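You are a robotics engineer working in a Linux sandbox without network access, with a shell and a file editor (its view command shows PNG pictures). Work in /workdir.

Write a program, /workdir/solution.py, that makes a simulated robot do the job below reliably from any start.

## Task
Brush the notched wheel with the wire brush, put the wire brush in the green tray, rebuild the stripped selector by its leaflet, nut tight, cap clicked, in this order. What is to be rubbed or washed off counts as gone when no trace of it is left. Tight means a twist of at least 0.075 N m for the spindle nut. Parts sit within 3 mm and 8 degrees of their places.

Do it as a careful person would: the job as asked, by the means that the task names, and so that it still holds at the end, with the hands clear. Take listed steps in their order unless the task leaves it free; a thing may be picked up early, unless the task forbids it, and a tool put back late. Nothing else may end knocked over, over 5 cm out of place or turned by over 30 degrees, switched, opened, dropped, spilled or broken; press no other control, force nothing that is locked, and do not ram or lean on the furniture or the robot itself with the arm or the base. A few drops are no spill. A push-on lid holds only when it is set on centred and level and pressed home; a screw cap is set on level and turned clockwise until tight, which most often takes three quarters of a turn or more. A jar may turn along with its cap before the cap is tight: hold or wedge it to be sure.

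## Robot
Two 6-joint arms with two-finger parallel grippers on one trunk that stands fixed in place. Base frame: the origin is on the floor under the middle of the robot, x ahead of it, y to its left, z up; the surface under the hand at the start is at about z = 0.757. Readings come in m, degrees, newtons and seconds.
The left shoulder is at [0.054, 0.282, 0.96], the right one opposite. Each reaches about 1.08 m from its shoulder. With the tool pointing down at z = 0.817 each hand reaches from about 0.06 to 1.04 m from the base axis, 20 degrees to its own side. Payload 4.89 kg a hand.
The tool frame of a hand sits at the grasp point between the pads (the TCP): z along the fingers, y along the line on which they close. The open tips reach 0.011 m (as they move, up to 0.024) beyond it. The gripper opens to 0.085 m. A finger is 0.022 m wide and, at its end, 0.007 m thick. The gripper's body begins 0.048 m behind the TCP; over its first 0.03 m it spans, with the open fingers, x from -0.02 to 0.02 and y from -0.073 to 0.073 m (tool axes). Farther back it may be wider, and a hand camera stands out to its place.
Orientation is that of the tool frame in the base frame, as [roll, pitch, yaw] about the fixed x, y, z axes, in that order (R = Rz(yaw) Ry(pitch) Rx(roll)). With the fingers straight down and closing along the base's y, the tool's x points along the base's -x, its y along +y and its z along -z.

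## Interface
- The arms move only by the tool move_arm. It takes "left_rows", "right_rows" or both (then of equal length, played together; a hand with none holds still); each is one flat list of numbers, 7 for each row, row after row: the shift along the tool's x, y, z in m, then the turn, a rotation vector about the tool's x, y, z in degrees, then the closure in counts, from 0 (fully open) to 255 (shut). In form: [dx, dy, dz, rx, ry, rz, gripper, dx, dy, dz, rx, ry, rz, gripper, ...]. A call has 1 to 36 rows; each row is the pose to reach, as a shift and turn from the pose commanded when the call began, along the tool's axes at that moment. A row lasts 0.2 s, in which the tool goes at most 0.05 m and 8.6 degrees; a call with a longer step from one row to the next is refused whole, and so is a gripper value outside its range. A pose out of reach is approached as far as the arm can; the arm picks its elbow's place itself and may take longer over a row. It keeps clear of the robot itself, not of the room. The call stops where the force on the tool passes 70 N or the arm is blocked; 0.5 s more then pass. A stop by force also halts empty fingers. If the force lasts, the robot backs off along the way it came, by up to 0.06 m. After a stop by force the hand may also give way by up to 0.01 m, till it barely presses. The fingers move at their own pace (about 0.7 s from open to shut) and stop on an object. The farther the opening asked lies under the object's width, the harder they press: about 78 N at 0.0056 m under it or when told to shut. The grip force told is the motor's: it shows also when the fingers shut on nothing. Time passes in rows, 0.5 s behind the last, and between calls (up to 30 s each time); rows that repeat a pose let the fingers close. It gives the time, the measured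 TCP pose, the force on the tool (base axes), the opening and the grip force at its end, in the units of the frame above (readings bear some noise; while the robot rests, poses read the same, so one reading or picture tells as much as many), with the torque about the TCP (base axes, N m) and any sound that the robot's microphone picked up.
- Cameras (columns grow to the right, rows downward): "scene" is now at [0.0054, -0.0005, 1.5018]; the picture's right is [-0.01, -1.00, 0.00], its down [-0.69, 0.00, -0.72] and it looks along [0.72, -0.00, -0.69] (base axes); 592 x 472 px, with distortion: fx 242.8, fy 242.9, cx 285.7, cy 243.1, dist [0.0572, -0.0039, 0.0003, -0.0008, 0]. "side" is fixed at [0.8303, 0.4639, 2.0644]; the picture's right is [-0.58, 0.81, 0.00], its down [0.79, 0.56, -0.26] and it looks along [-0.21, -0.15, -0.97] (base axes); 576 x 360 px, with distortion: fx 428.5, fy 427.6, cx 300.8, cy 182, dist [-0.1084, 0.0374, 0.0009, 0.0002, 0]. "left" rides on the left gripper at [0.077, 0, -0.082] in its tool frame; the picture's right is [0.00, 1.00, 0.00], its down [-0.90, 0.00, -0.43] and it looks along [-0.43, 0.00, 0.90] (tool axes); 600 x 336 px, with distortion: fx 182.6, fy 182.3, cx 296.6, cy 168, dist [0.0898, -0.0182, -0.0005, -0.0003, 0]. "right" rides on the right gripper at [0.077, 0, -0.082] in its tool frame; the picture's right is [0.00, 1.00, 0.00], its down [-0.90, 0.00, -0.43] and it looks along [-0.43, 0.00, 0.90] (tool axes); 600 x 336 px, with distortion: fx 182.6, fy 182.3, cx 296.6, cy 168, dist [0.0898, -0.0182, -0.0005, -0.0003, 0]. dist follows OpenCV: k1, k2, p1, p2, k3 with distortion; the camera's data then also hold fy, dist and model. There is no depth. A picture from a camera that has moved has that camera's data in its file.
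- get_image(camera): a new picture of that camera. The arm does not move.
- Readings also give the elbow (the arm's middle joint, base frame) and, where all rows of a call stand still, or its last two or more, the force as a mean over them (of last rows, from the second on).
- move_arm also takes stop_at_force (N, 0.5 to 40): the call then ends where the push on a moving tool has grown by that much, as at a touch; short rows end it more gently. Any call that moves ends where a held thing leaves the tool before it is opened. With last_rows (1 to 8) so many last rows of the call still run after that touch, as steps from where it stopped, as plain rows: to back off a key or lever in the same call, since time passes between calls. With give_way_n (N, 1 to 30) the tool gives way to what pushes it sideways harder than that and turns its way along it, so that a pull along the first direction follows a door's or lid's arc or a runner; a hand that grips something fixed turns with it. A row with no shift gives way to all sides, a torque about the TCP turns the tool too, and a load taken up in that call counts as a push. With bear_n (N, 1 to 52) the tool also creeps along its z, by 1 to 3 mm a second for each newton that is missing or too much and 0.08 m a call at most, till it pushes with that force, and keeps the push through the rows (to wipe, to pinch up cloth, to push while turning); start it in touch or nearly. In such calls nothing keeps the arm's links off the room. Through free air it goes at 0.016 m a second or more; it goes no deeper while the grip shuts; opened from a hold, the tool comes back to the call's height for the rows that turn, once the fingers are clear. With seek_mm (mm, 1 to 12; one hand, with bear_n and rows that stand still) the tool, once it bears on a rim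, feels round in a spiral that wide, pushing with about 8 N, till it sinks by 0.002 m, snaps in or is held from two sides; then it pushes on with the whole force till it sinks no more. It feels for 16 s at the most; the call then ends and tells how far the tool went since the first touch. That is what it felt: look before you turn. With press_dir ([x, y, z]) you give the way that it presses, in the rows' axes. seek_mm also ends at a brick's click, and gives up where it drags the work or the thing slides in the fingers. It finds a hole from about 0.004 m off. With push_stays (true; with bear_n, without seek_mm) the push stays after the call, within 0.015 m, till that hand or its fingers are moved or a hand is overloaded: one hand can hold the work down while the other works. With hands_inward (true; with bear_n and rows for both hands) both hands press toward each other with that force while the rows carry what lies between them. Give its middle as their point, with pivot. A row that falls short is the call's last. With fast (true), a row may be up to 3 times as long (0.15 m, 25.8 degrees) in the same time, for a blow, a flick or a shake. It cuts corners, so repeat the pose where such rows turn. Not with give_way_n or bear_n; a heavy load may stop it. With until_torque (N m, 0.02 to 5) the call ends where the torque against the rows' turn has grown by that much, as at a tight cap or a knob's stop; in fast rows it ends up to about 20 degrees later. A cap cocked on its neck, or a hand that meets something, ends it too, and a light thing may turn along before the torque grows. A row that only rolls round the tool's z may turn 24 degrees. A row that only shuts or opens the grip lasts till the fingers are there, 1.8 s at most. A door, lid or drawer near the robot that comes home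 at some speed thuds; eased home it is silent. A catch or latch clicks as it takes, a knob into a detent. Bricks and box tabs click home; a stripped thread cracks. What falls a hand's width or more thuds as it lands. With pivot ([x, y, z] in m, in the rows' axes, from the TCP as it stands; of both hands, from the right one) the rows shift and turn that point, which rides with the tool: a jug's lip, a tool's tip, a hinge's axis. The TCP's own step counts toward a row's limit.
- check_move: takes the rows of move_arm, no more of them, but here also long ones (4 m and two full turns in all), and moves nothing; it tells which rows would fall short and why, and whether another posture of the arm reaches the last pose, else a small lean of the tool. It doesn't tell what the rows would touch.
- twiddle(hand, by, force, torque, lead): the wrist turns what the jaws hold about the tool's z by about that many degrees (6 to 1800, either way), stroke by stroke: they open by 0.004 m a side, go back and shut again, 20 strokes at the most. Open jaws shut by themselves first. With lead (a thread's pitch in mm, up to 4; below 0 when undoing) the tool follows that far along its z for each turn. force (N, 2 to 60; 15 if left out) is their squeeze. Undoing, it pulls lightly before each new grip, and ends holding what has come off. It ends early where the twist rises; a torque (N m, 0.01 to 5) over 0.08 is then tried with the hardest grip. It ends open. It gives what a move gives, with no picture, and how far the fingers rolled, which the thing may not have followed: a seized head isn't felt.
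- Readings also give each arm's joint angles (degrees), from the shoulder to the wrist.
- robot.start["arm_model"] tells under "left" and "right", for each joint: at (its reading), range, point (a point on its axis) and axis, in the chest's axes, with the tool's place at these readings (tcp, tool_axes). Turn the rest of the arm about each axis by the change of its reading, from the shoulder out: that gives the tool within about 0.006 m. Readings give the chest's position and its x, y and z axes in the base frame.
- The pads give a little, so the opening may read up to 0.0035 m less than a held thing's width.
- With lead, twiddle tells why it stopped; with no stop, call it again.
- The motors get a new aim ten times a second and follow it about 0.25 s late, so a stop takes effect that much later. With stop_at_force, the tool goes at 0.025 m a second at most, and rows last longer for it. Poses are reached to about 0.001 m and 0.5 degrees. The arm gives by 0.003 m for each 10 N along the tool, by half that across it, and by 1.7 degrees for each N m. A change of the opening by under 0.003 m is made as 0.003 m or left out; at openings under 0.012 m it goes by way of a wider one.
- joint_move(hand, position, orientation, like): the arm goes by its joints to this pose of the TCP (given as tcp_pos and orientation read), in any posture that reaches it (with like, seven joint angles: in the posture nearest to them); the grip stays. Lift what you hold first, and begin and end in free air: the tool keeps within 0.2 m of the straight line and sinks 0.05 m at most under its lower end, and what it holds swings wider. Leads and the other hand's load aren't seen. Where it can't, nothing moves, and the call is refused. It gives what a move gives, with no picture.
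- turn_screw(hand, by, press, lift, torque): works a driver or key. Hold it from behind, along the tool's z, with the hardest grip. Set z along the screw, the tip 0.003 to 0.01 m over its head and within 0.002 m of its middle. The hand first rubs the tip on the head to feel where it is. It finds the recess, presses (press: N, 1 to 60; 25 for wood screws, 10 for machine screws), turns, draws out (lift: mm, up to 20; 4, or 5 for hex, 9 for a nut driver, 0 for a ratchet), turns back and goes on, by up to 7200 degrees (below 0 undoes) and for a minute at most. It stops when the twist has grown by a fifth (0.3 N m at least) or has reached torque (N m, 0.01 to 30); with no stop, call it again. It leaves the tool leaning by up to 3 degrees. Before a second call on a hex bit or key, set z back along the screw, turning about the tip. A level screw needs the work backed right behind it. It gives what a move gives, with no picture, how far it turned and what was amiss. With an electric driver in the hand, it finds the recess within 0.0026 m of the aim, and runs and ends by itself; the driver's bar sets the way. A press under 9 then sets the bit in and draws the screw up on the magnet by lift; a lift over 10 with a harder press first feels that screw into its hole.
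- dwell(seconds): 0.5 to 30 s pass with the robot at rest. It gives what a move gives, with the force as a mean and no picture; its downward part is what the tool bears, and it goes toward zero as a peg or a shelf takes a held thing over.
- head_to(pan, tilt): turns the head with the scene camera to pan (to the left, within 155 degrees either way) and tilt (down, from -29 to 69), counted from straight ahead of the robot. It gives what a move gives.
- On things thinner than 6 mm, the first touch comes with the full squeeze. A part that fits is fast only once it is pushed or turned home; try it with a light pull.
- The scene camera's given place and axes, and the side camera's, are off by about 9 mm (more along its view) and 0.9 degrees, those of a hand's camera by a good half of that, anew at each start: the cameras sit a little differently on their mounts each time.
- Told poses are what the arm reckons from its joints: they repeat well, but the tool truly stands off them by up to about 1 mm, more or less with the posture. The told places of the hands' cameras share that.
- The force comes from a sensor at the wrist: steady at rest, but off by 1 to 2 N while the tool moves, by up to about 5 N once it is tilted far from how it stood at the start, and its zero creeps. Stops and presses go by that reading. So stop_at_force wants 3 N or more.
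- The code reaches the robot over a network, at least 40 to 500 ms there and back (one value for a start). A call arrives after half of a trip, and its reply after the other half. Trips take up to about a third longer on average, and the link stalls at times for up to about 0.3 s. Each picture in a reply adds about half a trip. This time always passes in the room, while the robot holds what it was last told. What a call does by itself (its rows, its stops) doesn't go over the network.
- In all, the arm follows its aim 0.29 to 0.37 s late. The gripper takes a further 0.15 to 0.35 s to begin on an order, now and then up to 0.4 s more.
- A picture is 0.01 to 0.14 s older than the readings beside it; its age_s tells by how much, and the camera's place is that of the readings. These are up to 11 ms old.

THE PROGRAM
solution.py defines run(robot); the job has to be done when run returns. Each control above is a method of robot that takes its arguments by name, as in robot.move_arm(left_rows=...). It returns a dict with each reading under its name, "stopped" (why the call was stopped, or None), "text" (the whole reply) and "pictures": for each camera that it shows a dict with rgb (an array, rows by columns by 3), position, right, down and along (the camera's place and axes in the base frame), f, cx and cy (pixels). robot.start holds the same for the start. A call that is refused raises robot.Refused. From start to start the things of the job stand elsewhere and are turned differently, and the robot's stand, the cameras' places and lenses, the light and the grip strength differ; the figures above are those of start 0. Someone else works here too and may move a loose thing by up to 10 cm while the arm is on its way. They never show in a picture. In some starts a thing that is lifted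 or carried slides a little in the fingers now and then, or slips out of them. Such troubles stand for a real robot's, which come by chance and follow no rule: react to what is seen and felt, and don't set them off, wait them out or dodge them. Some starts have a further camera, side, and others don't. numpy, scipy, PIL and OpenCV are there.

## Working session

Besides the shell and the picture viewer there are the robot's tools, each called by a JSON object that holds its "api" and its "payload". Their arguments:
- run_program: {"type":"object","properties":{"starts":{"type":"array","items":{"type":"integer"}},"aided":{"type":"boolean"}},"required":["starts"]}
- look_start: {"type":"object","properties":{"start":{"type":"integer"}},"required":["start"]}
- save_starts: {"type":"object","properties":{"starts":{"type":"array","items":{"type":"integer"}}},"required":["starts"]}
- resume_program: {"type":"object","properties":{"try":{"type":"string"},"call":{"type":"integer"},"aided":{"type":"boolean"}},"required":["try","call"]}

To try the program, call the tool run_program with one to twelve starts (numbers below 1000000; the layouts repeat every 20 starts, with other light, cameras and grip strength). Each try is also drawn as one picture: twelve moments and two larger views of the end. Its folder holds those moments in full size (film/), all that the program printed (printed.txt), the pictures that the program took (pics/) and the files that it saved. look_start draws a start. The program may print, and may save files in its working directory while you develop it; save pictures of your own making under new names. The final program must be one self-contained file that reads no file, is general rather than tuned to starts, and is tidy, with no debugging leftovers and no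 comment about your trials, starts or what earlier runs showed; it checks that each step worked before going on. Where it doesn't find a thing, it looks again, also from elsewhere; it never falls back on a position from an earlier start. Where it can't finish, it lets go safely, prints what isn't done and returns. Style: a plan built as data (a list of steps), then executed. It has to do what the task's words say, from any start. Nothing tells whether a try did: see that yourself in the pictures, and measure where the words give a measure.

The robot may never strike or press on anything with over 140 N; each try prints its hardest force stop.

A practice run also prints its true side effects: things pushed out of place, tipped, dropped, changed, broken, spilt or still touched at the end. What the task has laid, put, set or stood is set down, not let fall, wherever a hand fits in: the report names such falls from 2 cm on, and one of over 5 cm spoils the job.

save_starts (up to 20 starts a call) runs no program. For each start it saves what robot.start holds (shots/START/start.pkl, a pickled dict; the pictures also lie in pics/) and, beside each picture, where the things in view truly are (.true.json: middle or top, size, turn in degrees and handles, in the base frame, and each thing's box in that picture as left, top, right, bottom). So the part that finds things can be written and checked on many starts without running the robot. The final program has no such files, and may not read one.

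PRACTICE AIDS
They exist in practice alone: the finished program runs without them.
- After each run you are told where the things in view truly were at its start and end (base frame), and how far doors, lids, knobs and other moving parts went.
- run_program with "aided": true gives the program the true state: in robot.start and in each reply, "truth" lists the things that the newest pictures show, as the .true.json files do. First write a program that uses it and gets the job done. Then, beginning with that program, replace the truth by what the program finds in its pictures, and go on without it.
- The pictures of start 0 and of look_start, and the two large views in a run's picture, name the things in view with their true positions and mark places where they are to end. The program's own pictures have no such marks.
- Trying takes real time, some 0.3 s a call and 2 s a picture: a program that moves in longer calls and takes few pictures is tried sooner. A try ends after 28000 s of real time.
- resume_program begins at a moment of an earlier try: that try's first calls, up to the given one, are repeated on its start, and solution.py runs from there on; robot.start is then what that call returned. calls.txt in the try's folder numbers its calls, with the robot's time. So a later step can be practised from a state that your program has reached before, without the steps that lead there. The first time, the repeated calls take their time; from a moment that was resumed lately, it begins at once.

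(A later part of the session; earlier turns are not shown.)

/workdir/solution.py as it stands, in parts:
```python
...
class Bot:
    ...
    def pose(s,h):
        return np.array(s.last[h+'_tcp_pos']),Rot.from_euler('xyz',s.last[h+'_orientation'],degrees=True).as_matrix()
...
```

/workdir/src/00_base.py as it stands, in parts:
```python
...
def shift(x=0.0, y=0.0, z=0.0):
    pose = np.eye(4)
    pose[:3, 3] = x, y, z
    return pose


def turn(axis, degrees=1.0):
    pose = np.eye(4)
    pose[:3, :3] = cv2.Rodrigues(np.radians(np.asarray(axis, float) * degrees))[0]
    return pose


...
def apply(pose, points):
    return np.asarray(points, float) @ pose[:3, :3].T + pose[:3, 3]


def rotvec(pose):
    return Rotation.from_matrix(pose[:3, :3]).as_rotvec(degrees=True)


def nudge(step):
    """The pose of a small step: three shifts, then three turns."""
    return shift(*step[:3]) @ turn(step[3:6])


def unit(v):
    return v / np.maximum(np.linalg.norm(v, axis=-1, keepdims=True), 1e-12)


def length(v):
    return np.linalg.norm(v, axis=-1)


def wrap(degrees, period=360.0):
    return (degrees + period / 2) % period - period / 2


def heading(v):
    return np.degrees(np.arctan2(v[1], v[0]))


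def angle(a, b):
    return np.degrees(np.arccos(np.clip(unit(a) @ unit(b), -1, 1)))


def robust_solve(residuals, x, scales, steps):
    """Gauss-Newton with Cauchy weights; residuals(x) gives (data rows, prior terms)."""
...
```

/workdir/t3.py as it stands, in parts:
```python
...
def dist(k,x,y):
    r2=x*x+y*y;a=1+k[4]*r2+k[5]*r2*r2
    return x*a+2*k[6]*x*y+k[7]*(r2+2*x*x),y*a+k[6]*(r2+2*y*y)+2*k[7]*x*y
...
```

```bash
cd /workdir
cat > src/10_view.py <<'E'
# ---------------------------------------------------------------- pictures

FULL_GAP = 85.0
MOUNT = shift(77, -1.3, -82.2) @ turn(Y, -25.5) @ turn(Z, 90)


def tip_reach(gap):
    """How far the finger tips stand beyond the TCP at this opening."""
    return np.sqrt(57.15 ** 2 - (gap / 2 - 5.5) ** 2) - 32.6


def corners(xs, ys, zs):
    return np.array(list(itertools.product(xs, ys, zs)), float)


class View:
    """One picture with its camera; fix is the calibrated error of the camera's mount."""

    def __init__(self, picture, fix=None, tool=None, gap=FULL_GAP):
        self.rgb = np.asarray(picture["rgb"]).astype(np.float32)
        self.told = np.eye(4)
        axes = np.array([picture["right"], picture["down"], picture["along"]]).T
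        self.told[:3, :3] = Rotation.from_matrix(axes).as_matrix()
        self.told[:3, 3] = np.asarray(picture["position"]) * 1000
        self.focal = np.array([picture["f"], picture.get("fy", picture["f"])])
        self.centre = np.array([picture["cx"], picture["cy"]]) - 0.25
        self.dist = np.asarray(picture.get("dist", np.zeros(5)), float)
        self.tool, self.gap = tool, gap
        self.correct(np.eye(4) if fix is None else fix)

    def correct(self, fix):
        self.pose = self.told @ fix
        self.eye = self.pose[:3, 3]
        self.free = self._free_of_fingers()
        self._edges = None

    def _free_of_fingers(self):
        free = np.ones(self.rgb.shape[:2], np.uint8)
        if self.tool is not None:
            half, tip = self.gap / 2, tip_reach(self.gap)
            boxes = [corners((-12, 12), (half - 0.6, half + 8.5), (tip - 39, tip + 0.8)),
                     corners((-9, 9), (half + 6, half + 17), (tip - 60, tip - 4)),
                     corners((-20, 20), (half + 2, half + 34), (-70, tip - 37)),
                     corners((-20, 20), (half - 8, half + 34), (-70, tip - 52)),
                     corners((-30, 30), (0, 45), (-75, -56))]
            for box, side in itertools.product(boxes, (1, -1)):
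                outline = self.project(apply(self.tool, box * [1, side, 1]))
                cv2.fillConvexPoly(free, cv2.convexHull(np.round(outline).astype(np.int32)), 0)
        return free

    def _distort(self, x, y):
        k1, k2, p1, p2 = self.dist[:4]
        r2 = x * x + y * y
        gain = 1 + k1 * r2 + k2 * r2 * r2
        return (x * gain + 2 * p1 * x * y + p2 * (r2 + 2 * x * x),
                y * gain + p1 * (r2 + 2 * y * y) + 2 * p2 * x * y)

    def project(self, points):
        q = (points - self.eye) @ self.pose[:3, :3]
        depth = np.maximum(q[..., 2], 1.0)
        x, y = np.clip(q[..., 0] / depth, -1.8, 1.8), np.clip(q[..., 1] / depth, -1.2, 1.2)
        return np.stack(self._distort(x, y), -1) * self.focal + self.centre

    def local_rays(self, pixels):
        wanted = (np.asarray(pixels, float) - self.centre) / self.focal
        flat = wanted.copy()
        for _ in range(10):
            flat += wanted - np.stack(self._distort(flat[..., 0], flat[..., 1]), -1)
        return np.concatenate([flat, np.ones_like(flat[..., :1])], -1)

    def on_level(self, pixels, z):
        rays = self.local_rays(pixels) @ self.pose[:3, :3].T
        return self.eye + rays * (z - self.eye[2]) / np.minimum(rays[..., 2:], -1e-3)

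    def sees(self, pixels):
        return sample(self.free, pixels, cv2.INTER_NEAREST) > 0

    def colours(self, points):
        """The colours at these points, and which of them are in plain view."""
        pixels = self.project(points)
        return sample(self.rgb, pixels), self.sees(pixels)


def sample(image, pixels, mode=cv2.INTER_LINEAR):
    pixels = np.asarray(pixels, np.float32)
    flat = pixels.reshape(-1, 2)
    padded = np.resize(flat, (len(flat) // 256 + 1, 256, 2))
    border = cv2.BORDER_CONSTANT if mode == cv2.INTER_NEAREST else cv2.BORDER_REPLICATE
    values = cv2.remap(image, padded, None, mode, borderMode=border)
    return values.reshape(-1, *image.shape[2:])[:len(flat)].reshape(pixels.shape[:-1] + image.shape[2:])


def level_grid(frame, xs, ys, z=0.0, step=1.0):
    gx, gy = np.meshgrid(np.arange(*xs, step), np.arange(*ys, step))
    return apply(frame, np.stack([gx, gy, np.full(gx.shape, float(z))], -1))


def blur(image, sigma):
    return cv2.GaussianBlur(image, (0, 0), sigma)


def match_grain(views, centre, z, reach):
    """Find patches of the bench's grain again in the other views."""
    half, size = 14, 210
    grid = level_grid(shift(*centre[:2]), (-size, size), (-size, size), z)
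    grains, usable = [], []
    for view in views:
        rgb, seen = view.colours(grid)
        grey = np.log(rgb.mean(2) + 15)
        grains.append(blur(grey, 1.2) - blur(grey, 4))
        seen &= length(grid[..., :2] - view.eye[:2]) < 1.6 * (view.eye[2] - z)
        usable.append(cv2.erode(seen.astype(np.uint8), np.ones((2 * half + 15,) * 2)))
    matches = []
    for row, col in itertools.product(range(40, 2 * size - 40, 16), repeat=2):
        seen = sorted((i for i in range(len(views)) if usable[i][row, col]),
                      key=lambda i: length(views[i].eye - grid[row, col]))
        for first, other in zip(seen[:1] * len(seen), seen[1:]):
            wide = half + reach
            fit = cv2.matchTemplate(grains[other][row - wide:row + wide + 1, col - wide:col + wide + 1],
                                    grains[first][row - half:row + half + 1, col - half:col + half + 1],
                                    cv2.TM_CCOEFF_NORMED)
            _, best, _, (u, v) = cv2.minMaxLoc(fit)
            if best < 0.7 or min(u, v) < 1 or max(u, v) >= 2 * reach:
                continue
            q = fit[v - 1:v + 2, u - 1:u + 2].astype(float)
            slope = np.array([q[1, 2] - q[1, 0], q[2, 1] - q[0, 1]]) / 2
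            mixed = (q[0, 2] + q[2, 0] - q[0, 0] - q[2, 2]) / 4
            sharp, axes = np.linalg.eigh([[2 * q[1, 1] - q[1, 0] - q[1, 2], mixed],
                                          [mixed, 2 * q[1, 1] - q[0, 1] - q[2, 1]]])
            offset = axes @ np.clip(axes.T @ slope / np.maximum(sharp, 0.02), -1, 1) + [u - reach, v - reach]
            rays = [views[i].local_rays(views[i].project(grid[row, col] + [*d, 0]))
                    for i, d in ((first, (0, 0)), (other, offset))]
            trust = (axes * np.sqrt(np.maximum(sharp - 0.02, 0) / (1.05 - best))).T
            matches.append((first, other, *rays, trust))
    return [np.array(column) for column in zip(*matches)]


def calibrate(views, centre):
    """The error of a hand camera's mount and the bench's height, from views of its grain."""
    told = np.array([view.told for view in views])
    x = np.r_[np.zeros(6), centre[2]]

    def residuals(x):
        poses = told @ nudge(x)

        def hits(index, local):
            rays, eyes = np.einsum("nij,nj->ni", poses[index, :3, :3], local), poses[index, :3, 3]
            slopes = rays[:, :2] / rays[:, 2:]
            return eyes[:, :2] + slopes * (x[6] - eyes[:, 2:]), slopes

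        (a, slope_a), (b, slope_b) = hits(first, first_rays), hits(other, other_rays)
        miss = np.einsum("nij,nj->ni", trust, a - b)
        if boards_count:
            raised = miss + 8.7 * np.einsum("nij,nj->ni", trust, slope_a - slope_b)
            miss = np.where((length(miss) < length(raised))[:, None], miss, raised)
        return miss, x[:6] * [0.02, 0.02, 0.02, 0.2, 0.2, 0.2]

    for reach, boards_count in ((24, False), (10, False), (10, True)):
        found = match_grain(views, centre, x[6], reach)
        if not found or len(found[0]) < 40:
            return None
        first, other, first_rays, other_rays, trust = found
        scales = [0.5, 0.3, 0.3, 0.3] if boards_count else [5, 3, 2, 1, 1, 0.5, 0.5, 0.3, 0.3]
        x = robust_solve(residuals, x, scales, np.full(7, 0.01))
        for view in views:
            view.correct(nudge(x))
    if np.median(length(residuals(x)[0])) > 0.7:
        return None
    return nudge(x), x[6]


E
cat > src/40_hand.py <<'E'
# ---------------------------------------------------------------- hands

DOWN = np.diag([-1.0, 1.0, -1.0, 1.0])


class Trouble(Exception):
    """A step did not work out."""


def pointing(place, yaw=0.0, lean=0.0):
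    """A tool pose with the fingers down; lean swings them away from the hand's camera."""
    return shift(*place) @ turn(Z, yaw) @ turn(Y, -lean) @ DOWN


def camera_at(place, yaw=0.0, lean=0.0):
    """The tool pose that brings the hand's camera to this place."""
    return pointing(place, yaw, lean) @ shift(*-MOUNT[:3, 3])


def swing_and_twist(pose):
    """Split a tool orientation into a lean (rotation vector) and a yaw of the upright tool."""
    axis = np.cross(-Z, pose[:3, 2])
    swing = unit(axis) * angle(-Z, pose[:3, 2])
    return swing, heading((turn(-swing) @ pose @ DOWN)[:3, 0])


class Hand:
    def __init__(self, robot, name):
        self.robot, self.name = robot, name
        self.fix = np.eye(4)
        self.opening = FULL_GAP
        self.read(robot.start)
        self.aim = self.pose
        self.base = (np.array(robot.start["arm_model"][name]["point"][0]) + robot.start["chest position"]) * 1000

    def read(self, reply):
        self.reply = reply
        self.pose = shift(*np.array(reply[self.name + "_tcp_pos"]) * 1000)
        self.pose[:3, :3] = Rotation.from_euler("xyz", reply[self.name + "_orientation"], degrees=True).as_matrix()
        self.gap = reply[self.name + "_finger_gap"] * 1000
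        self.squeeze = reply[self.name + "_finger_force"]
        self.force = np.array(reply[self.name + "_wrist_force"], float)
        self.torque = np.array(reply[self.name + "_torque"], float)
        return reply

    def yaw(self, pose):
        """The tool's yaw, counted through the middle of the wrist's range."""
        out = pose[:3, 3] - 242 * pose[:3, 2] - self.base
        middle = heading(out) + np.sign(self.base[1]) * np.degrees(np.arcsin(min(1, 133 / length(out[:2]))))
        return middle + wrap(swing_and_twist(pose)[1] - middle), middle

    def path(self, start, goal, step, spin):
        (swing_a, _), (swing_b, _) = swing_and_twist(start), swing_and_twist(goal)
        yaw_a, yaw_b = self.yaw(start)[0], self.yaw(goal)[0]
        turning = np.hypot(length(swing_b - swing_a), yaw_b - yaw_a)
        count = int(max(length(goal[:3, 3] - start[:3, 3]) / step, turning / spin)) + 1
        return [shift(*start[:3, 3] * (1 - t) + goal[:3, 3] * t) @ turn(swing_a * (1 - t) + swing_b * t)
                @ turn(Z, yaw_a * (1 - t) + yaw_b * t) @ DOWN for t in np.arange(1, count + 1) / count]

    def play(self, poses, **options):
        """Send tool poses as rows; the reply's "stopped" tells whether they were cut short."""
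        for first in range(0, len(poses), 36):
            batch = poses[first:first + 36]
            counts = float(np.clip(255 * (1 - self.opening / FULL_GAP), 0, 255))
            steps = [inv(self.aim) @ pose for pose in batch]
            rows = [float(v) for s in steps for v in (*s[:3, 3] / 1000, *rotvec(s), counts)]
            reply = self.read(self.robot.move_arm(**{self.name + "_rows": rows}, **options))
            miss = inv(batch[-1]) @ self.pose
            steady = not reply["stopped"] and length(miss[:3, 3]) < 1.5 and length(steps[-1][:3, 3]) < 80
            self.aim = batch[-1] @ nudge(0.35 * np.r_[miss[:3, 3], rotvec(miss)]) if steady else self.pose
            if reply["stopped"]:
                break
        return reply

    def move(self, *goals, step=40.0, spin=7.0, opening=None, **options):
        if opening is not None:
            self.opening = opening
        poses = []
        for start, goal in zip((self.aim, *goals), goals):
            poses += self.path(start, goal, step, spin)
        while poses:
            turned = [length(rotvec(inv(self.aim) @ pose)) > 160 for pose in poses[:36]]
            count = turned.index(True) if any(turned) else 36
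            reply = self.play(poses[:count], **options)
            poses = [] if reply["stopped"] else poses[count:]
        return reply

    def grip(self, opening):
        self.opening = opening
        return self.play([self.aim])

    def look(self):
        picture = self.robot.get_image(camera=self.name)["pictures"][self.name]
        return View(picture, self.fix, self.pose, self.gap)


E
cat > build.sh <<'E'
#!/bin/sh
cat src/*.py $@ > solution.py; python3 -m py_compile solution.py
E
chmod +x build.sh; mkdir -p x; cat > x/dbg.py <<'E'
import pickle
np.set_printoptions(precision=2,suppress=True,linewidth=150)
def LOG(*a):
    with open('log.txt','a') as f: print(*a,file=f)
def SAVE(name,v):
    d=dict(v.__dict__); d['rgb']=d['rgb'].astype(np.uint8); d['_edges']=None
    pickle.dump(d,open(name+'.pkl','wb')); return v
def TRUTH(rep): return {t['name']:t for t in rep.get('truth',[]) if 'centre' in t}
def EXTRA(rep):
    return ' | '.join(l for l in rep['text'].split('\n') if not l.startswith(('clock','left_','right_','chest','head pan','left joints','right joints')))
E
cat > x/e1.py <<'E'
def run(robot):
    T=TRUTH(robot.start); L=Hand(robot,'left'); R=Hand(robot,'right')
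    H=T['selector housing']; B=shift(H['centre'][0]*1000,H['centre'][1]*1000,H['foot_top_z'][0]*1000)@turn(Z,H['yaw']); yaw=H['yaw']+90
    V=[((0,0,130),0,-22),((0,-90,150),0,35),((-60,0,130),-85,15),((0,-20,240),0,0),((60,0,130),85,15),((0,20,130),60,-22)]
    for h,x in ((R,480),(L,0)):
        vs=[]
        for i,(p,y,t) in enumerate(V):
            h.move(camera_at(apply(B,np.array(p)+[x,-220,0]),yaw+y,t)); vs.append(h.look())
        h.fix,z=calibrate(vs,apply(B,[x,-220,-9])); LOG(h.name,h.fix[:3,3],rotvec(h.fix),z)
        for i,v in enumerate(vs): SAVE(f'c{h.name}{i}',v)
        if h is R:
            c=np.array(T['wire brush']['centre'])*1000;y0=wrap(T['wire brush']['yaw']-90,180)
            for i,(p,y,t) in enumerate([((0,0,160),0,-20),((-110,0,120),0,20),((-20,60,140),0,0),((-20,-60,140),0,0)]):
                h.move(camera_at(c+[0,0,230],y0)) if i==0 else 0
                h.move(camera_at(c+apply(turn(Z,y0),p),y0+y,t)); SAVE(f'brush{i}',h.look())
            h.move(pointing([500,-500,1100]))
    for n in ['detent lever','lever spring','spindle nut','black pivot cap','shift arm','brass shoe','cable adjuster','selector spindle','notched wheel','selector housing']:
        c=np.array(T[n]['centre'])*1000; s=n.split()[-1]; c[2]=B[2,3]
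        VV=[(0,108,0,-12),(85,92,0,25),(75,100,-75,15),(75,100,75,15)]
        if s=='spindle': VV=[(0,140,0,-12),(110,100,0,35),(110,110,-35,25),(100,110,80,25)]
        if s=='wheel': VV=[(0,140,0,-12),(110,100,0,35),(120,120,-25,25),(110,110,45,25)]
        if s=='housing': VV=[(0,190,0,-12),(160,100,0,40),(130,130,-60,25),(140,120,60,30),(140,120,95,30),(70,190,0,0)]
        if s=='lever': VV[2]=(65,100,-50,10)
        for i,(d,z,y,t) in enumerate(VV):
            g=camera_at(c+apply(turn(Z,yaw+y),[-d,0,z]),yaw+y,t)
            up=lambda p: shift(0,0,max(0,B[2,3]+125-p[2,3]))@p
            r=L.move(up(L.aim),up(g),g)
            if r['stopped']: LOG(s,i,r['stopped'])
            SAVE(f'{s}{i}',L.look())
    L.move(up(L.aim),pointing(apply(B,[130,-90,120]),yaw),pointing(apply(B,[130,-90,40]),yaw))
    for gap in (85,40,12):
        L.grip(gap); r=L.move(pointing(apply(B,[130,-90,0]),yaw),step=1.2,stop_at_force=4); LOG(gap,L.gap,L.pose[:3,3],L.force,r['stopped'],EXTRA(r)); L.move(pointing(apply(B,[130,-90,35]),yaw))
E
./build.sh x/dbg.py x/e1.py
```

```text
(no output)
```

{"api": "run_program", "payload": {"starts": [0], "aided": true}}

```text
start 0: the program ran to its end; ended at 262 s after 128 calls; force stops 0; side effects: none; picture: runs/007_start0/film.png
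truly, at the start (base frame, m): wire brush middle [0.933, -0.044, 0.772], turned 99.0 degrees; notched wheel middle [0.73, 0.054, 0.783], turned 92.0 degrees; green tray top [0.682, -0.328, 0.761], turned -81.0 degrees; shift arm middle [0.591, 0.217, 0.776], turned 29.0 degrees; selector spindle middle [0.74, -0.026, 0.799], turned -88.0 degrees; lever spring middle [0.659, 0.444, 0.773], turned 132.0 degrees; detent lever middle [0.75, 0.412, 0.772], turned -177.0 degrees; brass shoe middle [0.598, 0.114, 0.771], turned 14.0 degrees; cable adjuster middle [0.63, -0.026, 0.772], turned 2.0 degrees; cable adjuster middle [0.632, -0.09, 0.772], turned 2.0 degrees; spindle nut middle [0.658, 0.345, 0.771], turned 174.0 degrees; black pivot cap middle [0.731, 0.367, 0.771], turned 23.0 degrees; selector housing middle [0.723, 0.183, 0.811], turned -88.0 degrees; selector parts board middle [0.677, 0.171, 0.771], turned -88.0 degrees; green tray middle [0.682, -0.328, 0.764], turned -81.0 degrees; selector wheel middle [0.936, 0.402, 0.803], turned to 0.0 degrees (shut -36.0, open 36.0)
truly, at the end (base frame, m): wire brush middle [0.933, -0.044, 0.772], turned 99.0 degrees; notched wheel middle [0.73, 0.054, 0.783], turned 92.0 degrees; green tray top [0.682, -0.328, 0.761], turned -81.0 degrees; shift arm middle [0.591, 0.217, 0.776], turned 29.0 degrees; selector spindle middle [0.74, -0.026, 0.799], turned -88.0 degrees; lever spring middle [0.659, 0.444, 0.773], turned 132.0 degrees; detent lever middle [0.75, 0.412, 0.772], turned -177.0 degrees; brass shoe middle [0.598, 0.114, 0.771], turned 14.0 degrees; cable adjuster middle [0.63, -0.026, 0.772], turned 2.0 degrees; cable adjuster middle [0.632, -0.09, 0.772], turned 2.0 degrees; spindle nut middle [0.658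, 0.345, 0.771], turned 174.0 degrees; black pivot cap middle [0.731, 0.367, 0.771], turned 23.0 degrees; selector parts board middle [0.677, 0.171, 0.771], turned -88.0 degrees; selector housing middle [0.723, 0.183, 0.811], turned -88.0 degrees; piston middle [0.615, -0.541, 0.787], turned -58.0 degrees; domed hub cap middle [1.004, 0.093, 0.795], turned -88.0 degrees
truly, parts that move: selector wheel turns from -36 (shut) to 36 (open) degrees: 0 at the start, 0 to 0 on the way, 0 at the end; roller lever turns from 0 (shut) to 18 (open) degrees: 0 at the start, 0 to 0 on the way, 0 at the end; lever roller turns from 0 (shut) to 360 (open) degrees: 0.1 at the start, 0.1 to 0.1 on the way, 0.1 at the end
```

```bash
cd /workdir; cat runs/007_start0/log.txt
```

```text
right [ 2.41  0.3  -1.06] [-0.03 -0.28  0.17] 757.0463178834253
left [-1.6   0.75 -2.19] [-0.29 -0.09 -0.08] 756.8689294587142
85 85.1 [637.4  49.8 777. ] [0.3 0.1 0.8] stopped in row 27 (left hand): the force on the tool changed by as much as was asked; the commanded pose now lies on the row's line, as far along as the tool got stopped in row 27 (left hand): the force on the tool changed by as much as was asked; the commanded pose now lies on the row's line, as far along as the tool got
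40 40.300000000000004 [637.8  49.7 788.9] [0.1 0.1 0.9] stopped in row 13 (left hand): the force on the tool changed by as much as was asked; the commanded pose now lies on the row's line, as far along as the tool got stopped in row 13 (left hand): the force on the tool changed by as much as was asked; the commanded pose now lies on the row's line, as far along as the tool got
12 12.4 [637.9  50.6 790.5] [ 0.1 -0.5  0.4] stopped in row 11 (left hand): the force on the tool changed by as much as was asked; the commanded pose now lies on the row's line, as far along as the tool got stopped in row 11 (left hand): the force on the tool changed by as much as was asked; the commanded pose now lies on the row's line, as far along as the tool got
```

```bash
cd /workdir; cat > dev.py <<'E'
import glob,pickle,time,sys,json,os,re
for _f in sorted(glob.glob('/workdir/src/*.py')): exec(compile(open(_f).read(),_f,'exec'))
np.set_printoptions(precision=2,suppress=True,linewidth=170)
def load(f):
    v=View.__new__(View); v.__dict__.update(pickle.load(open(f if f.endswith('.pkl') else f+'.pkl','rb'))); v.rgb=v.rgb.astype(np.float32); v.correct(inv(v.told)@v.pose); return v
def crop(v,P,mm=20,size=300,pts=(),aspect=1.0,gamma=0.8):
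    P=np.array(P,float);uv=v.project(P);half=mm*v.focal[0]/((P-v.eye)@v.pose[:3,2]);S=size/2/half
    M=np.array([[-1/S,0,uv[0]+half],[0,-1/S,uv[1]+half*aspect]])
    im=cv2.warpAffine(v.rgb,M,(size,int(size*aspect)),flags=cv2.INTER_CUBIC|cv2.WARP_INVERSE_MAP)
    im=np.ascontiguousarray((255*(im.clip(0,255)/255)**gamma).astype(np.uint8)[...,::-1])
    for Q,col in zip(pts,[(0,0,255),(0,255,0),(255,255,0),(255,0,255)]):
        for u in v.project(np.array(Q,float).reshape(-1,3)):
            x,y=(M[:,2]-u)*S
            if 0<=x<size-1 and 0<=y<im.shape[0]-1: im[int(y):int(y)+2,int(x):int(x)+2]=col
    return im
def whole(v): return v.rgb[::-1,::-1,::-1].astype(np.uint8)
def grid(ims,n):
    ims=list(ims);h=max(i.shape[0] for i in ims);w=max(i.shape[1] for i in ims)
    ims=[cv2.copyMakeBorder(np.ascontiguousarray(i),0,h-i.shape[0],0,w-i.shape[1],0) for i in ims]
    while len(ims)%n: ims.append(np.zeros_like(ims[0]))
    return np.vstack([np.hstack(ims[i:i+n]) for i in range(0,len(ims),n)])
def label(im,t):
    im=np.ascontiguousarray(im);cv2.putText(im,str(t),(3,13),0,0.45,(0,255,255),1,cv2.LINE_AA);return im
def show(ims,n,f='a'): cv2.imwrite(f'/workdir/v/{f}.png',grid(ims,n))
def truth(s):
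    T={}
    for f in glob.glob(f'/workdir/shots/{s%20}/pics/*.true.json'):
        for t in json.load(open(f))['things']:
            if 'centre' in t and 'size' in t:
                n=t['name'].split()[-1];t['c']=np.array(t['centre'])*1000
                if n=='adjuster' and n in T and length(T[n]['c']-t['c'])>10: n='adjuster2'
                T[n]=t
    return T
E
python3 -c "
from dev import *
T=truth(0);r='runs/007_start0/'
show([crop(load(r+n+str(i)),T[n]['c'],mm,420,aspect=a) for n,mm,a in [('lever',24,.8),('arm',38,.8),('spindle',42,.8),('wheel',46,.8)] for i in range(4)],4)
"
```

```text
(no output)
```

View /workdir/v/a.png

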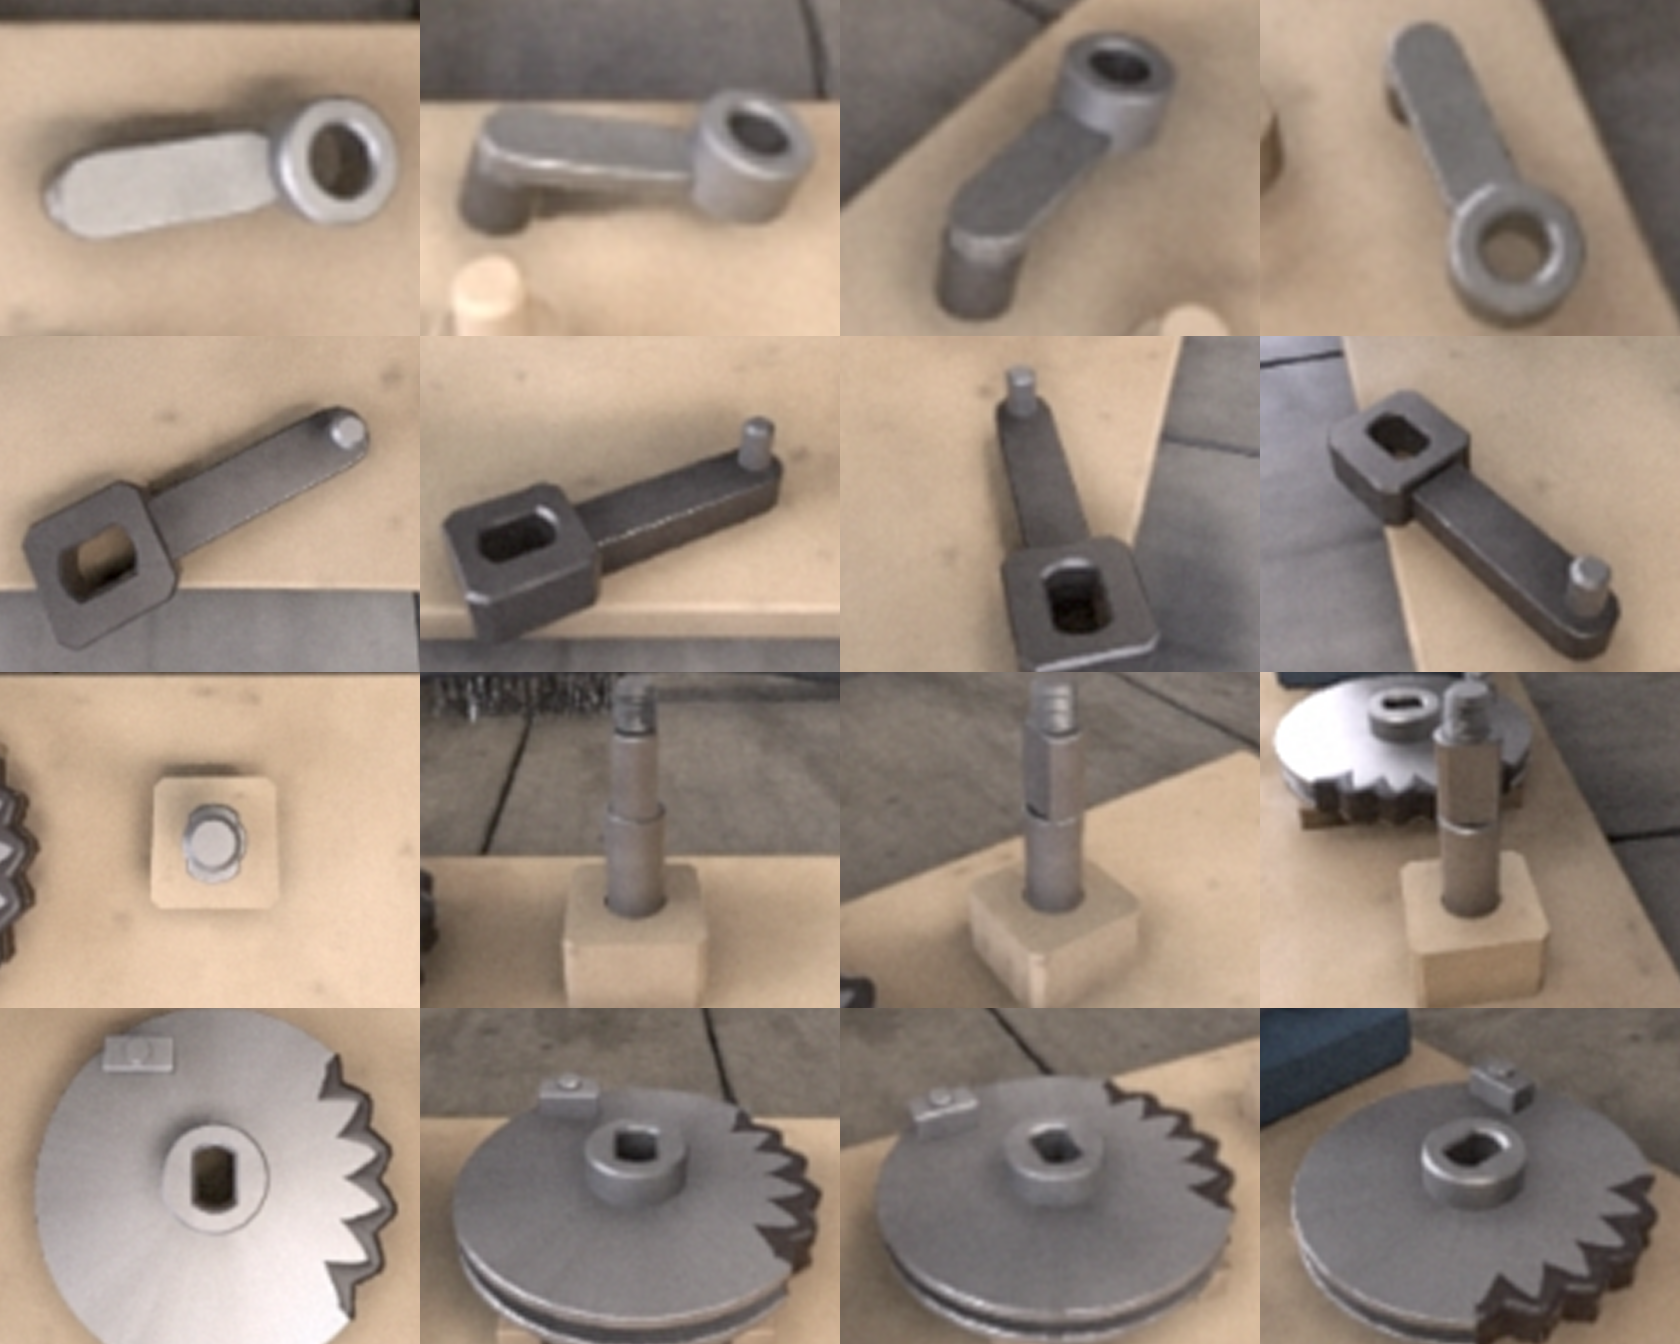

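```bash
cd /workdir; cat > src/20_model.py <<'E'
# ---------------------------------------------------------------- edge models

def disc(radius, x=0.0, y=0.0, sides=32):
    a = np.arange(sides) * 2 * np.pi / sides
    return np.c_[x + radius * np.cos(a), y + radius * np.sin(a)]


def slab(x0, x1, y0, y1, radius=0.0):
    if not radius:
        return np.array([(x1, y1), (x0, y1), (x0, y0), (x1, y0)], float)
    inner = slab(x0 + radius, x1 - radius, y0 + radius, y1 - radius)
    arcs = np.radians(np.arange(4)[:, None] * 90 + np.linspace(0, 90, 6))
    return (inner[:, None] + radius * np.stack([np.cos(arcs), np.sin(arcs)], -1)).reshape(-1, 2)


def link(a, b, radius):
    start = heading(np.subtract(b, a)) - 90
    arc = np.radians(start + np.linspace(0, 180, 13))
    rim = radius * np.c_[np.cos(arc), np.sin(arc)]
    return np.r_[b + rim, a - rim]


def keyed(radius, flat):
    """A round section with two flats that face along x."""
    first = np.arccos(flat / radius)
    arc = np.linspace(first, np.pi - first, 9)
    rim = radius * np.c_[np.cos(arc), np.sin(arc)]
    return np.r_[rim, -rim]


class Prism:
    """An outline drawn out from z0 to z1, with bores and rounded rims."""

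    def __init__(self, outline, z0, z1, fillet=0.0, bores=(), pose=np.eye(4), edges=True):
        self.outline, self.z0, self.z1, self.fillet = np.asarray(outline, float), z0, z1, fillet
        self.bores, self.pose, self.edges = bores, pose, edges

    def edge_samples(self, spacing):
        """Rows of: point, tangent, the two faces' normals, rim radius, whether it is a crease."""
        rows = []
        for loop in [self.outline] + [bore[::-1] for bore in self.bores]:
            loop = np.c_[loop, np.zeros(len(loop))]
            sides = np.roll(loop, -1, 0) - loop
            normals = np.cross(unit(sides), Z)
            run = np.r_[0, np.cumsum(length(sides))]
            count = int(run[-1] / spacing + 0.37) + 1
            at = (np.arange(count) + 0.43) * run[-1] / count
            index = np.searchsorted(run, at) - 1
            points = loop[index] + unit(sides)[index] * (at - run[index])[:, None]
            for z, face in ((self.z0, -Z), (self.z1, Z)):
                core = points + z * Z - self.fillet * (normals[index] + face)
                rows += [(*p, *t, *n, *face, self.fillet, 1) for p, t, n in zip(core, unit(sides)[index], normals[index])]
            low, high = self.z0 + self.fillet, self.z1 - self.fillet
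            count = int((high - low) / spacing + 0.37) + 1
            for point, before, after in zip(loop, np.roll(normals, 1, 0), normals):
                if np.cross(before, after)[2] > 1e-6:
                    rows += [(*point[:2], z, *Z, *before, *after, 0, before @ after < 0.75)
                             for z in low + (np.arange(count) + 0.5) * (high - low) / count]
        rows = np.array(rows, float)
        rows[:, :12] = (rows[:, :12].reshape(-1, 3) @ self.pose[:3, :3].T).reshape(-1, 12)
        rows[:, :3] += self.pose[:3, 3]
        return rows

    def vertices(self):
        return apply(self.pose, [(*p, z) for p in self.outline for z in (self.z0, self.z1)])

    def contains(self, points, cell):
        local = apply(inv(self.pose), points)
        low = self.outline.min(0) - 2 * cell
        section = np.zeros((np.ptp(self.outline, axis=0) * 4 / cell).astype(int)[::-1] + 16, np.uint8)
        for loop, value in [(self.outline, 1)] + [(bore, 0) for bore in self.bores]:
            cv2.fillPoly(section, [np.round((loop - low) * 4 / cell).astype(np.int32)], value)
        depth = cv2.distanceTransform(section, cv2.DIST_L2, 3) * cell / 4
        inward = sample(depth, (local[..., :2] - low) * 4 / cell, cv2.INTER_NEAREST)
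        upward = np.minimum(local[..., 2] - self.z0, self.z1 - local[..., 2])
        corner = np.hypot(np.maximum(self.fillet - inward, 0), np.maximum(self.fillet - upward, 0))
        return (inward > 0) & (upward > 0) & (corner <= self.fillet)


class Model:
    """A union of prisms: it knows which of its edges a camera sees."""

    def __init__(self, prisms, spacing=1.0, cell=0.3):
        self.prisms, self.spacing, self.cell = prisms, spacing, cell
        self.samples = np.vstack([p.edge_samples(spacing) for p in prisms if p.edges])
        self.vertices = np.vstack([p.vertices() for p in prisms])
        self.low, self.high = self.vertices.min(0), self.vertices.max(0)
        self.middle = (self.low + self.high) / 2
        self.radius = length(self.vertices - self.middle).max()
        self._solid = None

    @property
    def solid(self):
        if self._solid is None:
            axes = [np.arange(a - self.cell / 2, b + 1.5 * self.cell, self.cell) for a, b in zip(self.low, self.high)]
            self._solid = np.zeros([len(a) for a in axes], bool)
            for prism in self.prisms:
                box = prism.vertices()
                part = tuple(slice(*np.searchsorted(a, (lo, hi))) for a, lo, hi in zip(axes, box.min(0), box.max(0)))
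                cells = np.stack(np.meshgrid(*[a[s] for a, s in zip(axes, part)], indexing="ij"), -1)
                self._solid[part] |= prism.contains(cells, self.cell)
        return self._solid

    def contains(self, points):
        index = np.clip((points - self.low) / self.cell + 1, 0, np.array(self.solid.shape) - 1).astype(int)
        return self.solid[index[..., 0], index[..., 1], index[..., 2]]

    def hides(self, points, eye):
        """Whether the model stands between these points and the eye."""
        rays = unit(eye - points) + 1e-9
        bounds = (np.array([self.low, self.high])[:, None] - points) / rays
        near, far = np.maximum(bounds.min(0).max(1), 0), bounds.max(0).min(1)
        hidden = far > near
        steps = near[hidden, None] + (far - near)[hidden, None] * np.linspace(0, 1, 28) ** 1.5
        hidden[hidden] = self.contains(points[hidden, None] + rays[hidden, None] * steps[..., None]).any(1)
        return hidden

    def edge_points(self, eye, index=None):
        """Edge points, tangents and outward normals, and which are outlines rather than creases."""
        rows = self.samples if index is None else self.samples[index]
        core, tangent, first, second = rows[:, :3], rows[:, 3:6], rows[:, 6:9], rows[:, 9:12]
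        rays = unit(eye - core)
        facing = np.c_[(first * rays).sum(1), (second * rays).sum(1)]
        outline = (facing.max(1) > 0) & (facing.min(1) <= 0)
        chosen = np.flatnonzero(outline | (rows[:, 13] > 0) & (facing.min(1) > 0.2) | (index is not None))
        across, between = unit(np.cross(tangent[chosen], rays[chosen])), unit((first + second)[chosen])
        across *= np.where((across * between).sum(1, keepdims=True) < 0, -1, 1)
        out = np.where(outline[chosen, None], across, between)
        points = core[chosen] + rows[chosen, 12:13] * out
        keep = ~self.hides(points + 1.5 * self.cell * out, eye) if index is None else slice(None)
        return points[keep], tangent[chosen][keep], across[keep], outline[chosen][keep], chosen[keep]


class Body:
    """A model at a pose and scale."""

    def __init__(self, model, pose, scale=1.0):
        self.model, self.pose, self.scale = model, pose, scale
        self.score = 0.0

    def at(self, pose):
        return Body(self.model, pose, self.scale)

    def world(self, points):
        return apply(self.pose, np.asarray(points, float) * self.scale)

    def local(self, points):
        return apply(inv(self.pose), points) / self.scale

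    def frame(self, x=0.0, y=0.0, z=0.0):
        return self.pose @ shift(x * self.scale, y * self.scale, z * self.scale)

    @property
    def middle(self):
        return self.world(self.model.middle)

    @property
    def foot(self):
        return self.world(self.model.vertices)[:, 2].min()

    def edges(self, view, blockers=()):
        """Visible edge points, their pixels, normals in the picture, and which are outlines."""
        points, tangents, across, outline, index = self.model.edge_points(self.local(view.eye))
        world = self.world(points)
        pixels = view.project(world)
        along = view.project(self.world(points + tangents)) - pixels
        normals = unit(along)[:, ::-1] * [1, -1]
        normals *= np.where(((view.project(self.world(points + across)) - pixels) * normals).sum(1) < 0, -1, 1)[:, None]
        per_mm = view.focal[0] / length(world - view.eye)
        keep = view.sees(pixels) & (length(along) > 0.3 * per_mm)
        for other in blockers:
            keep[keep] = ~other.model.hides(other.local(world[keep] + unit(view.eye - world[keep])), other.local(view.eye))
        return world[keep], pixels[keep], normals[keep], outline[keep], index[keep]


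def find_edges(view, pixels, normals, reach):
    """The offset along each normal to the picture's edge, and how distinct that edge is."""
    steps = np.arange(-reach - 1.5, reach + 1.6, 0.5)
    line = pixels[:, None] + normals[:, None] * steps[:, None]
    side = normals[:, None, ::-1] * [1, -1]
    profile = sum(sample(view.rgb, line + side * k, cv2.INTER_CUBIC) for k in (-1, 0, 1)) / 3
    slope = length(profile[:, 2:] - profile[:, :-2]) / np.sqrt(3)
    before, here, after = slope[:, :-2], slope[:, 1:-1], slope[:, 2:]
    merit = np.where((here >= before) & (here >= after), np.sqrt(here) * np.exp(-0.5 * (steps[2:-2] / reach) ** 2), 0)
    rows, best = np.arange(len(pixels)), merit.argmax(1)
    a, b, c = before[rows, best], here[rows, best], after[rows, best]
    offsets = steps[2:-2][best] + 0.25 * (a - c) / np.minimum(a - 2 * b + c, -1e-6)
    found = merit[rows, best] > 0
    return np.where(found, offsets, 0), found * b ** 2 / (b ** 2 + 25)


def edge_rows(body, view, reach, blockers=()):
    """For each edge point: how it moves in the picture with a shift, turn and growth of the body."""
    world, pixels, normals, outline, index = body.edges(view, blockers)
    if not len(world):
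        return np.zeros((0, 7)), np.zeros(0), np.zeros(0), index
    offsets, trust = find_edges(view, pixels, normals, reach)
    pull = np.stack([((view.project(world + 0.1 * axis) - pixels) * normals).sum(1) * 10 for axis in (X, Y, Z)], 1)
    arm = world - body.middle
    rows = np.c_[pull, np.radians(np.cross(arm, pull)), (pull * arm).sum(1) / 100]
    return rows, offsets, trust * np.where(outline, 1, 0.25), index


FREE = np.diag([5.0, 5, 5, 15, 15, 15, 0])
LEVEL = np.diag([5.0, 5, 0, 0, 0, 15, 0])


def refine(body, views, freedom=FREE, reaches=(4, 3, 3, 2, 2, 1.5, 1.5), blockers=()):
    """Fit a body to the pictures' edges; each row of freedom is a way in which it may move."""
    for reach in reaches:
        rows, offsets, trust, _ = (np.concatenate(c) for c in zip(*(edge_rows(body, v, reach, blockers) for v in views)))
        rows = rows @ freedom.T
        step = np.zeros(len(freedom))
        for spread in (reach / 1.5, reach / 3, reach / 4):
            weight = trust / (1 + ((offsets - rows @ step) / spread) ** 2)
            step = np.linalg.solve((rows.T * weight) @ rows + 4 * np.eye(len(step)), (rows.T * weight) @ offsets)
        step = step @ freedom
        middle = body.middle + step[:3]
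        body = Body(body.model, turn(step[3:6]) @ body.pose, body.scale * (1 + step[6] / 100))
        body.pose = shift(*middle - body.middle) @ body.pose
    return body


E
cat > shapefit.py <<'E'
from dev import *
def shapefit(expr,inst,fixed=(),iters=10,reach0=4,quiet=False,reach1=1.5):
    """expr: source with ~number marking free params; inst: list of [pose,scale,views,freedom,blockers]"""
    toks=re.split(r'~(-?[\d.]+)',expr);p=np.array(list(map(float,toks[1::2])))+1e-3*np.random.rand(len(toks)//2)
    def src(p,f='%.6f'): return ''.join(a+(f%b if b is not None else '') for a,b in zip(toks[::2],list(p)+[None]))
    mk=lambda p: eval(src(p),globals())
    for it in range(iters):
        reach=max(reach1,reach0*0.8**it);m=mk(p);ms=[mk(p+1e-4*e) for e in np.eye(len(p))]
        A=[];b=[];w=[]
        for k,I in enumerate(inst):
            body=Body(m,I[0],I[1])
            for v in I[2]:
                rows,off,tr,idx=edge_rows(body,v,reach,I[4] if len(I)>4 else ())
                eye=body.local(v.eye);P=body.world(m.edge_points(eye,idx)[0])
                J=np.zeros((len(idx),len(p)+7*len(inst)))
                for j,q in enumerate(ms):
                    if len(q.samples)==len(m.samples): J[:,j]=np.clip(((body.world(q.edge_points(eye,idx)[0])-P)*rows[:,:3]).sum(1)*1e4,-10,10)
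                J[:,len(p)+7*k:len(p)+7*k+7]=rows@I[3].T
                A.append(J);b.append(off);w.append(tr)
        A=np.vstack(A);b=np.concatenate(b);w=np.concatenate(w);x=np.zeros(A.shape[1])
        for s in (reach/1.5,reach/3,reach/4):
            W=w/(1+((b-A@x)/s)**2);x=np.linalg.solve((A.T*W)@A+np.diag([1000 if it<2 else 3]*len(p)+[4]*7*len(inst)),(A.T*W)@b)
        for k,I in enumerate(inst):
            st=x[len(p)+7*k:len(p)+7*k+7]@I[3];c=Body(m,I[0],I[1]).middle
            bb=Body(m,turn(st[3:6])@I[0],I[1]*(1+st[6]/100));I[0]=shift(*c+st[:3]-bb.middle)@bb.pose;I[1]=bb.scale
        p+=x[:len(p)]
    print(src(p,'%.1f'));print('  med',round(np.median(np.abs(b[w>.5])),3),[(I[0][:3,3],rotvec(I[0]),round(I[1],3)) for I in inst])
    return [Body(mk(p),I[0],I[1]) for I in inst]
def over(b,v,size=260,mm=None,aspect=1.0,blockers=()):
    w,_,_,o,_=b.edges(v,blockers); return crop(v,b.middle,mm or b.model.radius*1.25,size,[w[o],w[~o]],aspect)
E
cat > t5.py <<'E'
from shapefit import *
T=truth(0);r='runs/007_start0/';ims=[]
UP=np.diag([5.0, 5, 5, 0, 0, 15, 0])
def P(n,yaw,z=766): return shift(*T[n]['c'][:2],z)@turn(Z,yaw)
for n,e,pose,fr in [
 ('nut','Model([Prism(disc(~7.5,sides=6),0,~9,~0.5,[disc(~4.2)])])',P('nut',174),UP),
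 ('spring','Model([Prism(disc(~6.4),0,~13,~0.5,[disc(~5)])])',P('spring',0),UP),
 ('cap','Model([Prism(disc(~7),0,~10,~0.8)])',P('cap',0),UP),
 ('shoe','Model([Prism(slab(-9,~9,-6,~6,~1),0,~10,~0.5,[disc(~3)])])',P('shoe',14),UP),
 ('arm','Model([Prism(slab(~-11,~11,~-11,~11,~3),0,~12,~0.5,[keyed(~6,~4)]),Prism(link((0,-16),(0,~-48),~6),~0.1,~10,0.5),Prism(disc(~2.7,0,~-48),5,~19,0.6)])',P('arm',29)@shift(0,21.5,0),UP),
 ('lever','Model([Prism(disc(~7.3),0,~10,~0.7,[disc(~3.7)]),Prism(link((~1,-9),(~3,~-25),~4.7),~0.1,~4,0.6),Prism(disc(~4.3,~3,~-25),~-8,2,0.5)])',P('lever',-177,768)@shift(0,10,0)@turn(X,-18),FREE),
 ('adjuster','Model([Prism(disc(~6.35,sides=6),0,~14,0.3,pose=turn(Y,90)@turn(Z,90)),Prism(disc(~3),~-14,2,0.8,pose=turn(Y,90))])',None,FREE)]:
    vs=[load(r+n+str(i)) for i in range(4)]
    if pose is None: pose=P(min(['adjuster','adjuster2'],key=lambda k:length(T[k]['c']-vs[0].eye)),-88,771.5)
    b=shapefit(e,[[pose,1.0,vs,fr]])[0]
    ims+=[over(b,v,240) for v in vs[:2 if n in('nut','spring','cap','shoe') else 3]]
show(ims,6)
E
python3 t5.py
```

```text
Model([Prism(disc(7.4,sides=6),0,8.1,0.1,[disc(4.3)])])
  med 0.39 [(array([659.  , 344.63, 766.29]), array([  0. ,   0. , 173.5]), np.float64(1.0))]
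Model([Prism(disc(6.4),0,13.6,2.2,[disc(5.0)])])
  med 0.234 [(array([659.15, 443.55, 765.78]), array([ 0.  ,  0.  , -4.47]), np.float64(1.0))]
Model([Prism(disc(6.9),0,8.6,0.0)])
  med 0.088 [(array([731.09, 366.31, 766.24]), array([ 0.  ,  0.  , -1.51]), np.float64(1.0))]
Model([Prism(slab(-9,9.0,-6,5.9,1.9),0,9.8,-0.2,[disc(3.1)])])
  med 0.165 [(array([598.73, 113.82, 766.44]), array([ 0.  ,  0.  , 13.18]), np.float64(1.0))]
Model([Prism(slab(-11.1,11.0,-11.1,10.9,3.7),0,10.5,-0.1,[keyed(6.4,4.3)]),Prism(link((0,-16),(0,-48.0),6.1),-0.3,7.9,0.5),Prism(disc(3.1,0,-48.4),5,17.5,0.6)])
  med 0.165 [(array([580.92, 235.62, 766.93]), array([ 0.  ,  0.  , 28.99]), np.float64(1.0))]
Model([Prism(disc(7.0),0,8.2,0.4,[disc(3.6)]),Prism(link((1.4,-9),(3.1,-25.7),4.1),0.4,4.8,0.6),Prism(disc(4.4,3.2,-26.2),-8.7,2,0.5)])
  med 0.275 [(array([751.77, 400.23, 768.56]), array([  -0.21,   26.09, -174.84]), np.float64(1.0))]
Model([Prism(disc(6.4,sides=6),0,13.6,0.3,pose=turn(Y,90)@turn(Z,90)),Prism(disc(2.8),-13.1,2,0.8,pose=turn(Y,90))])
  med 0.176 [(array([632.43, -91.19, 771.61]), array([ -0.76,  -0.03, -87.93]), np.float64(1.0))]
```

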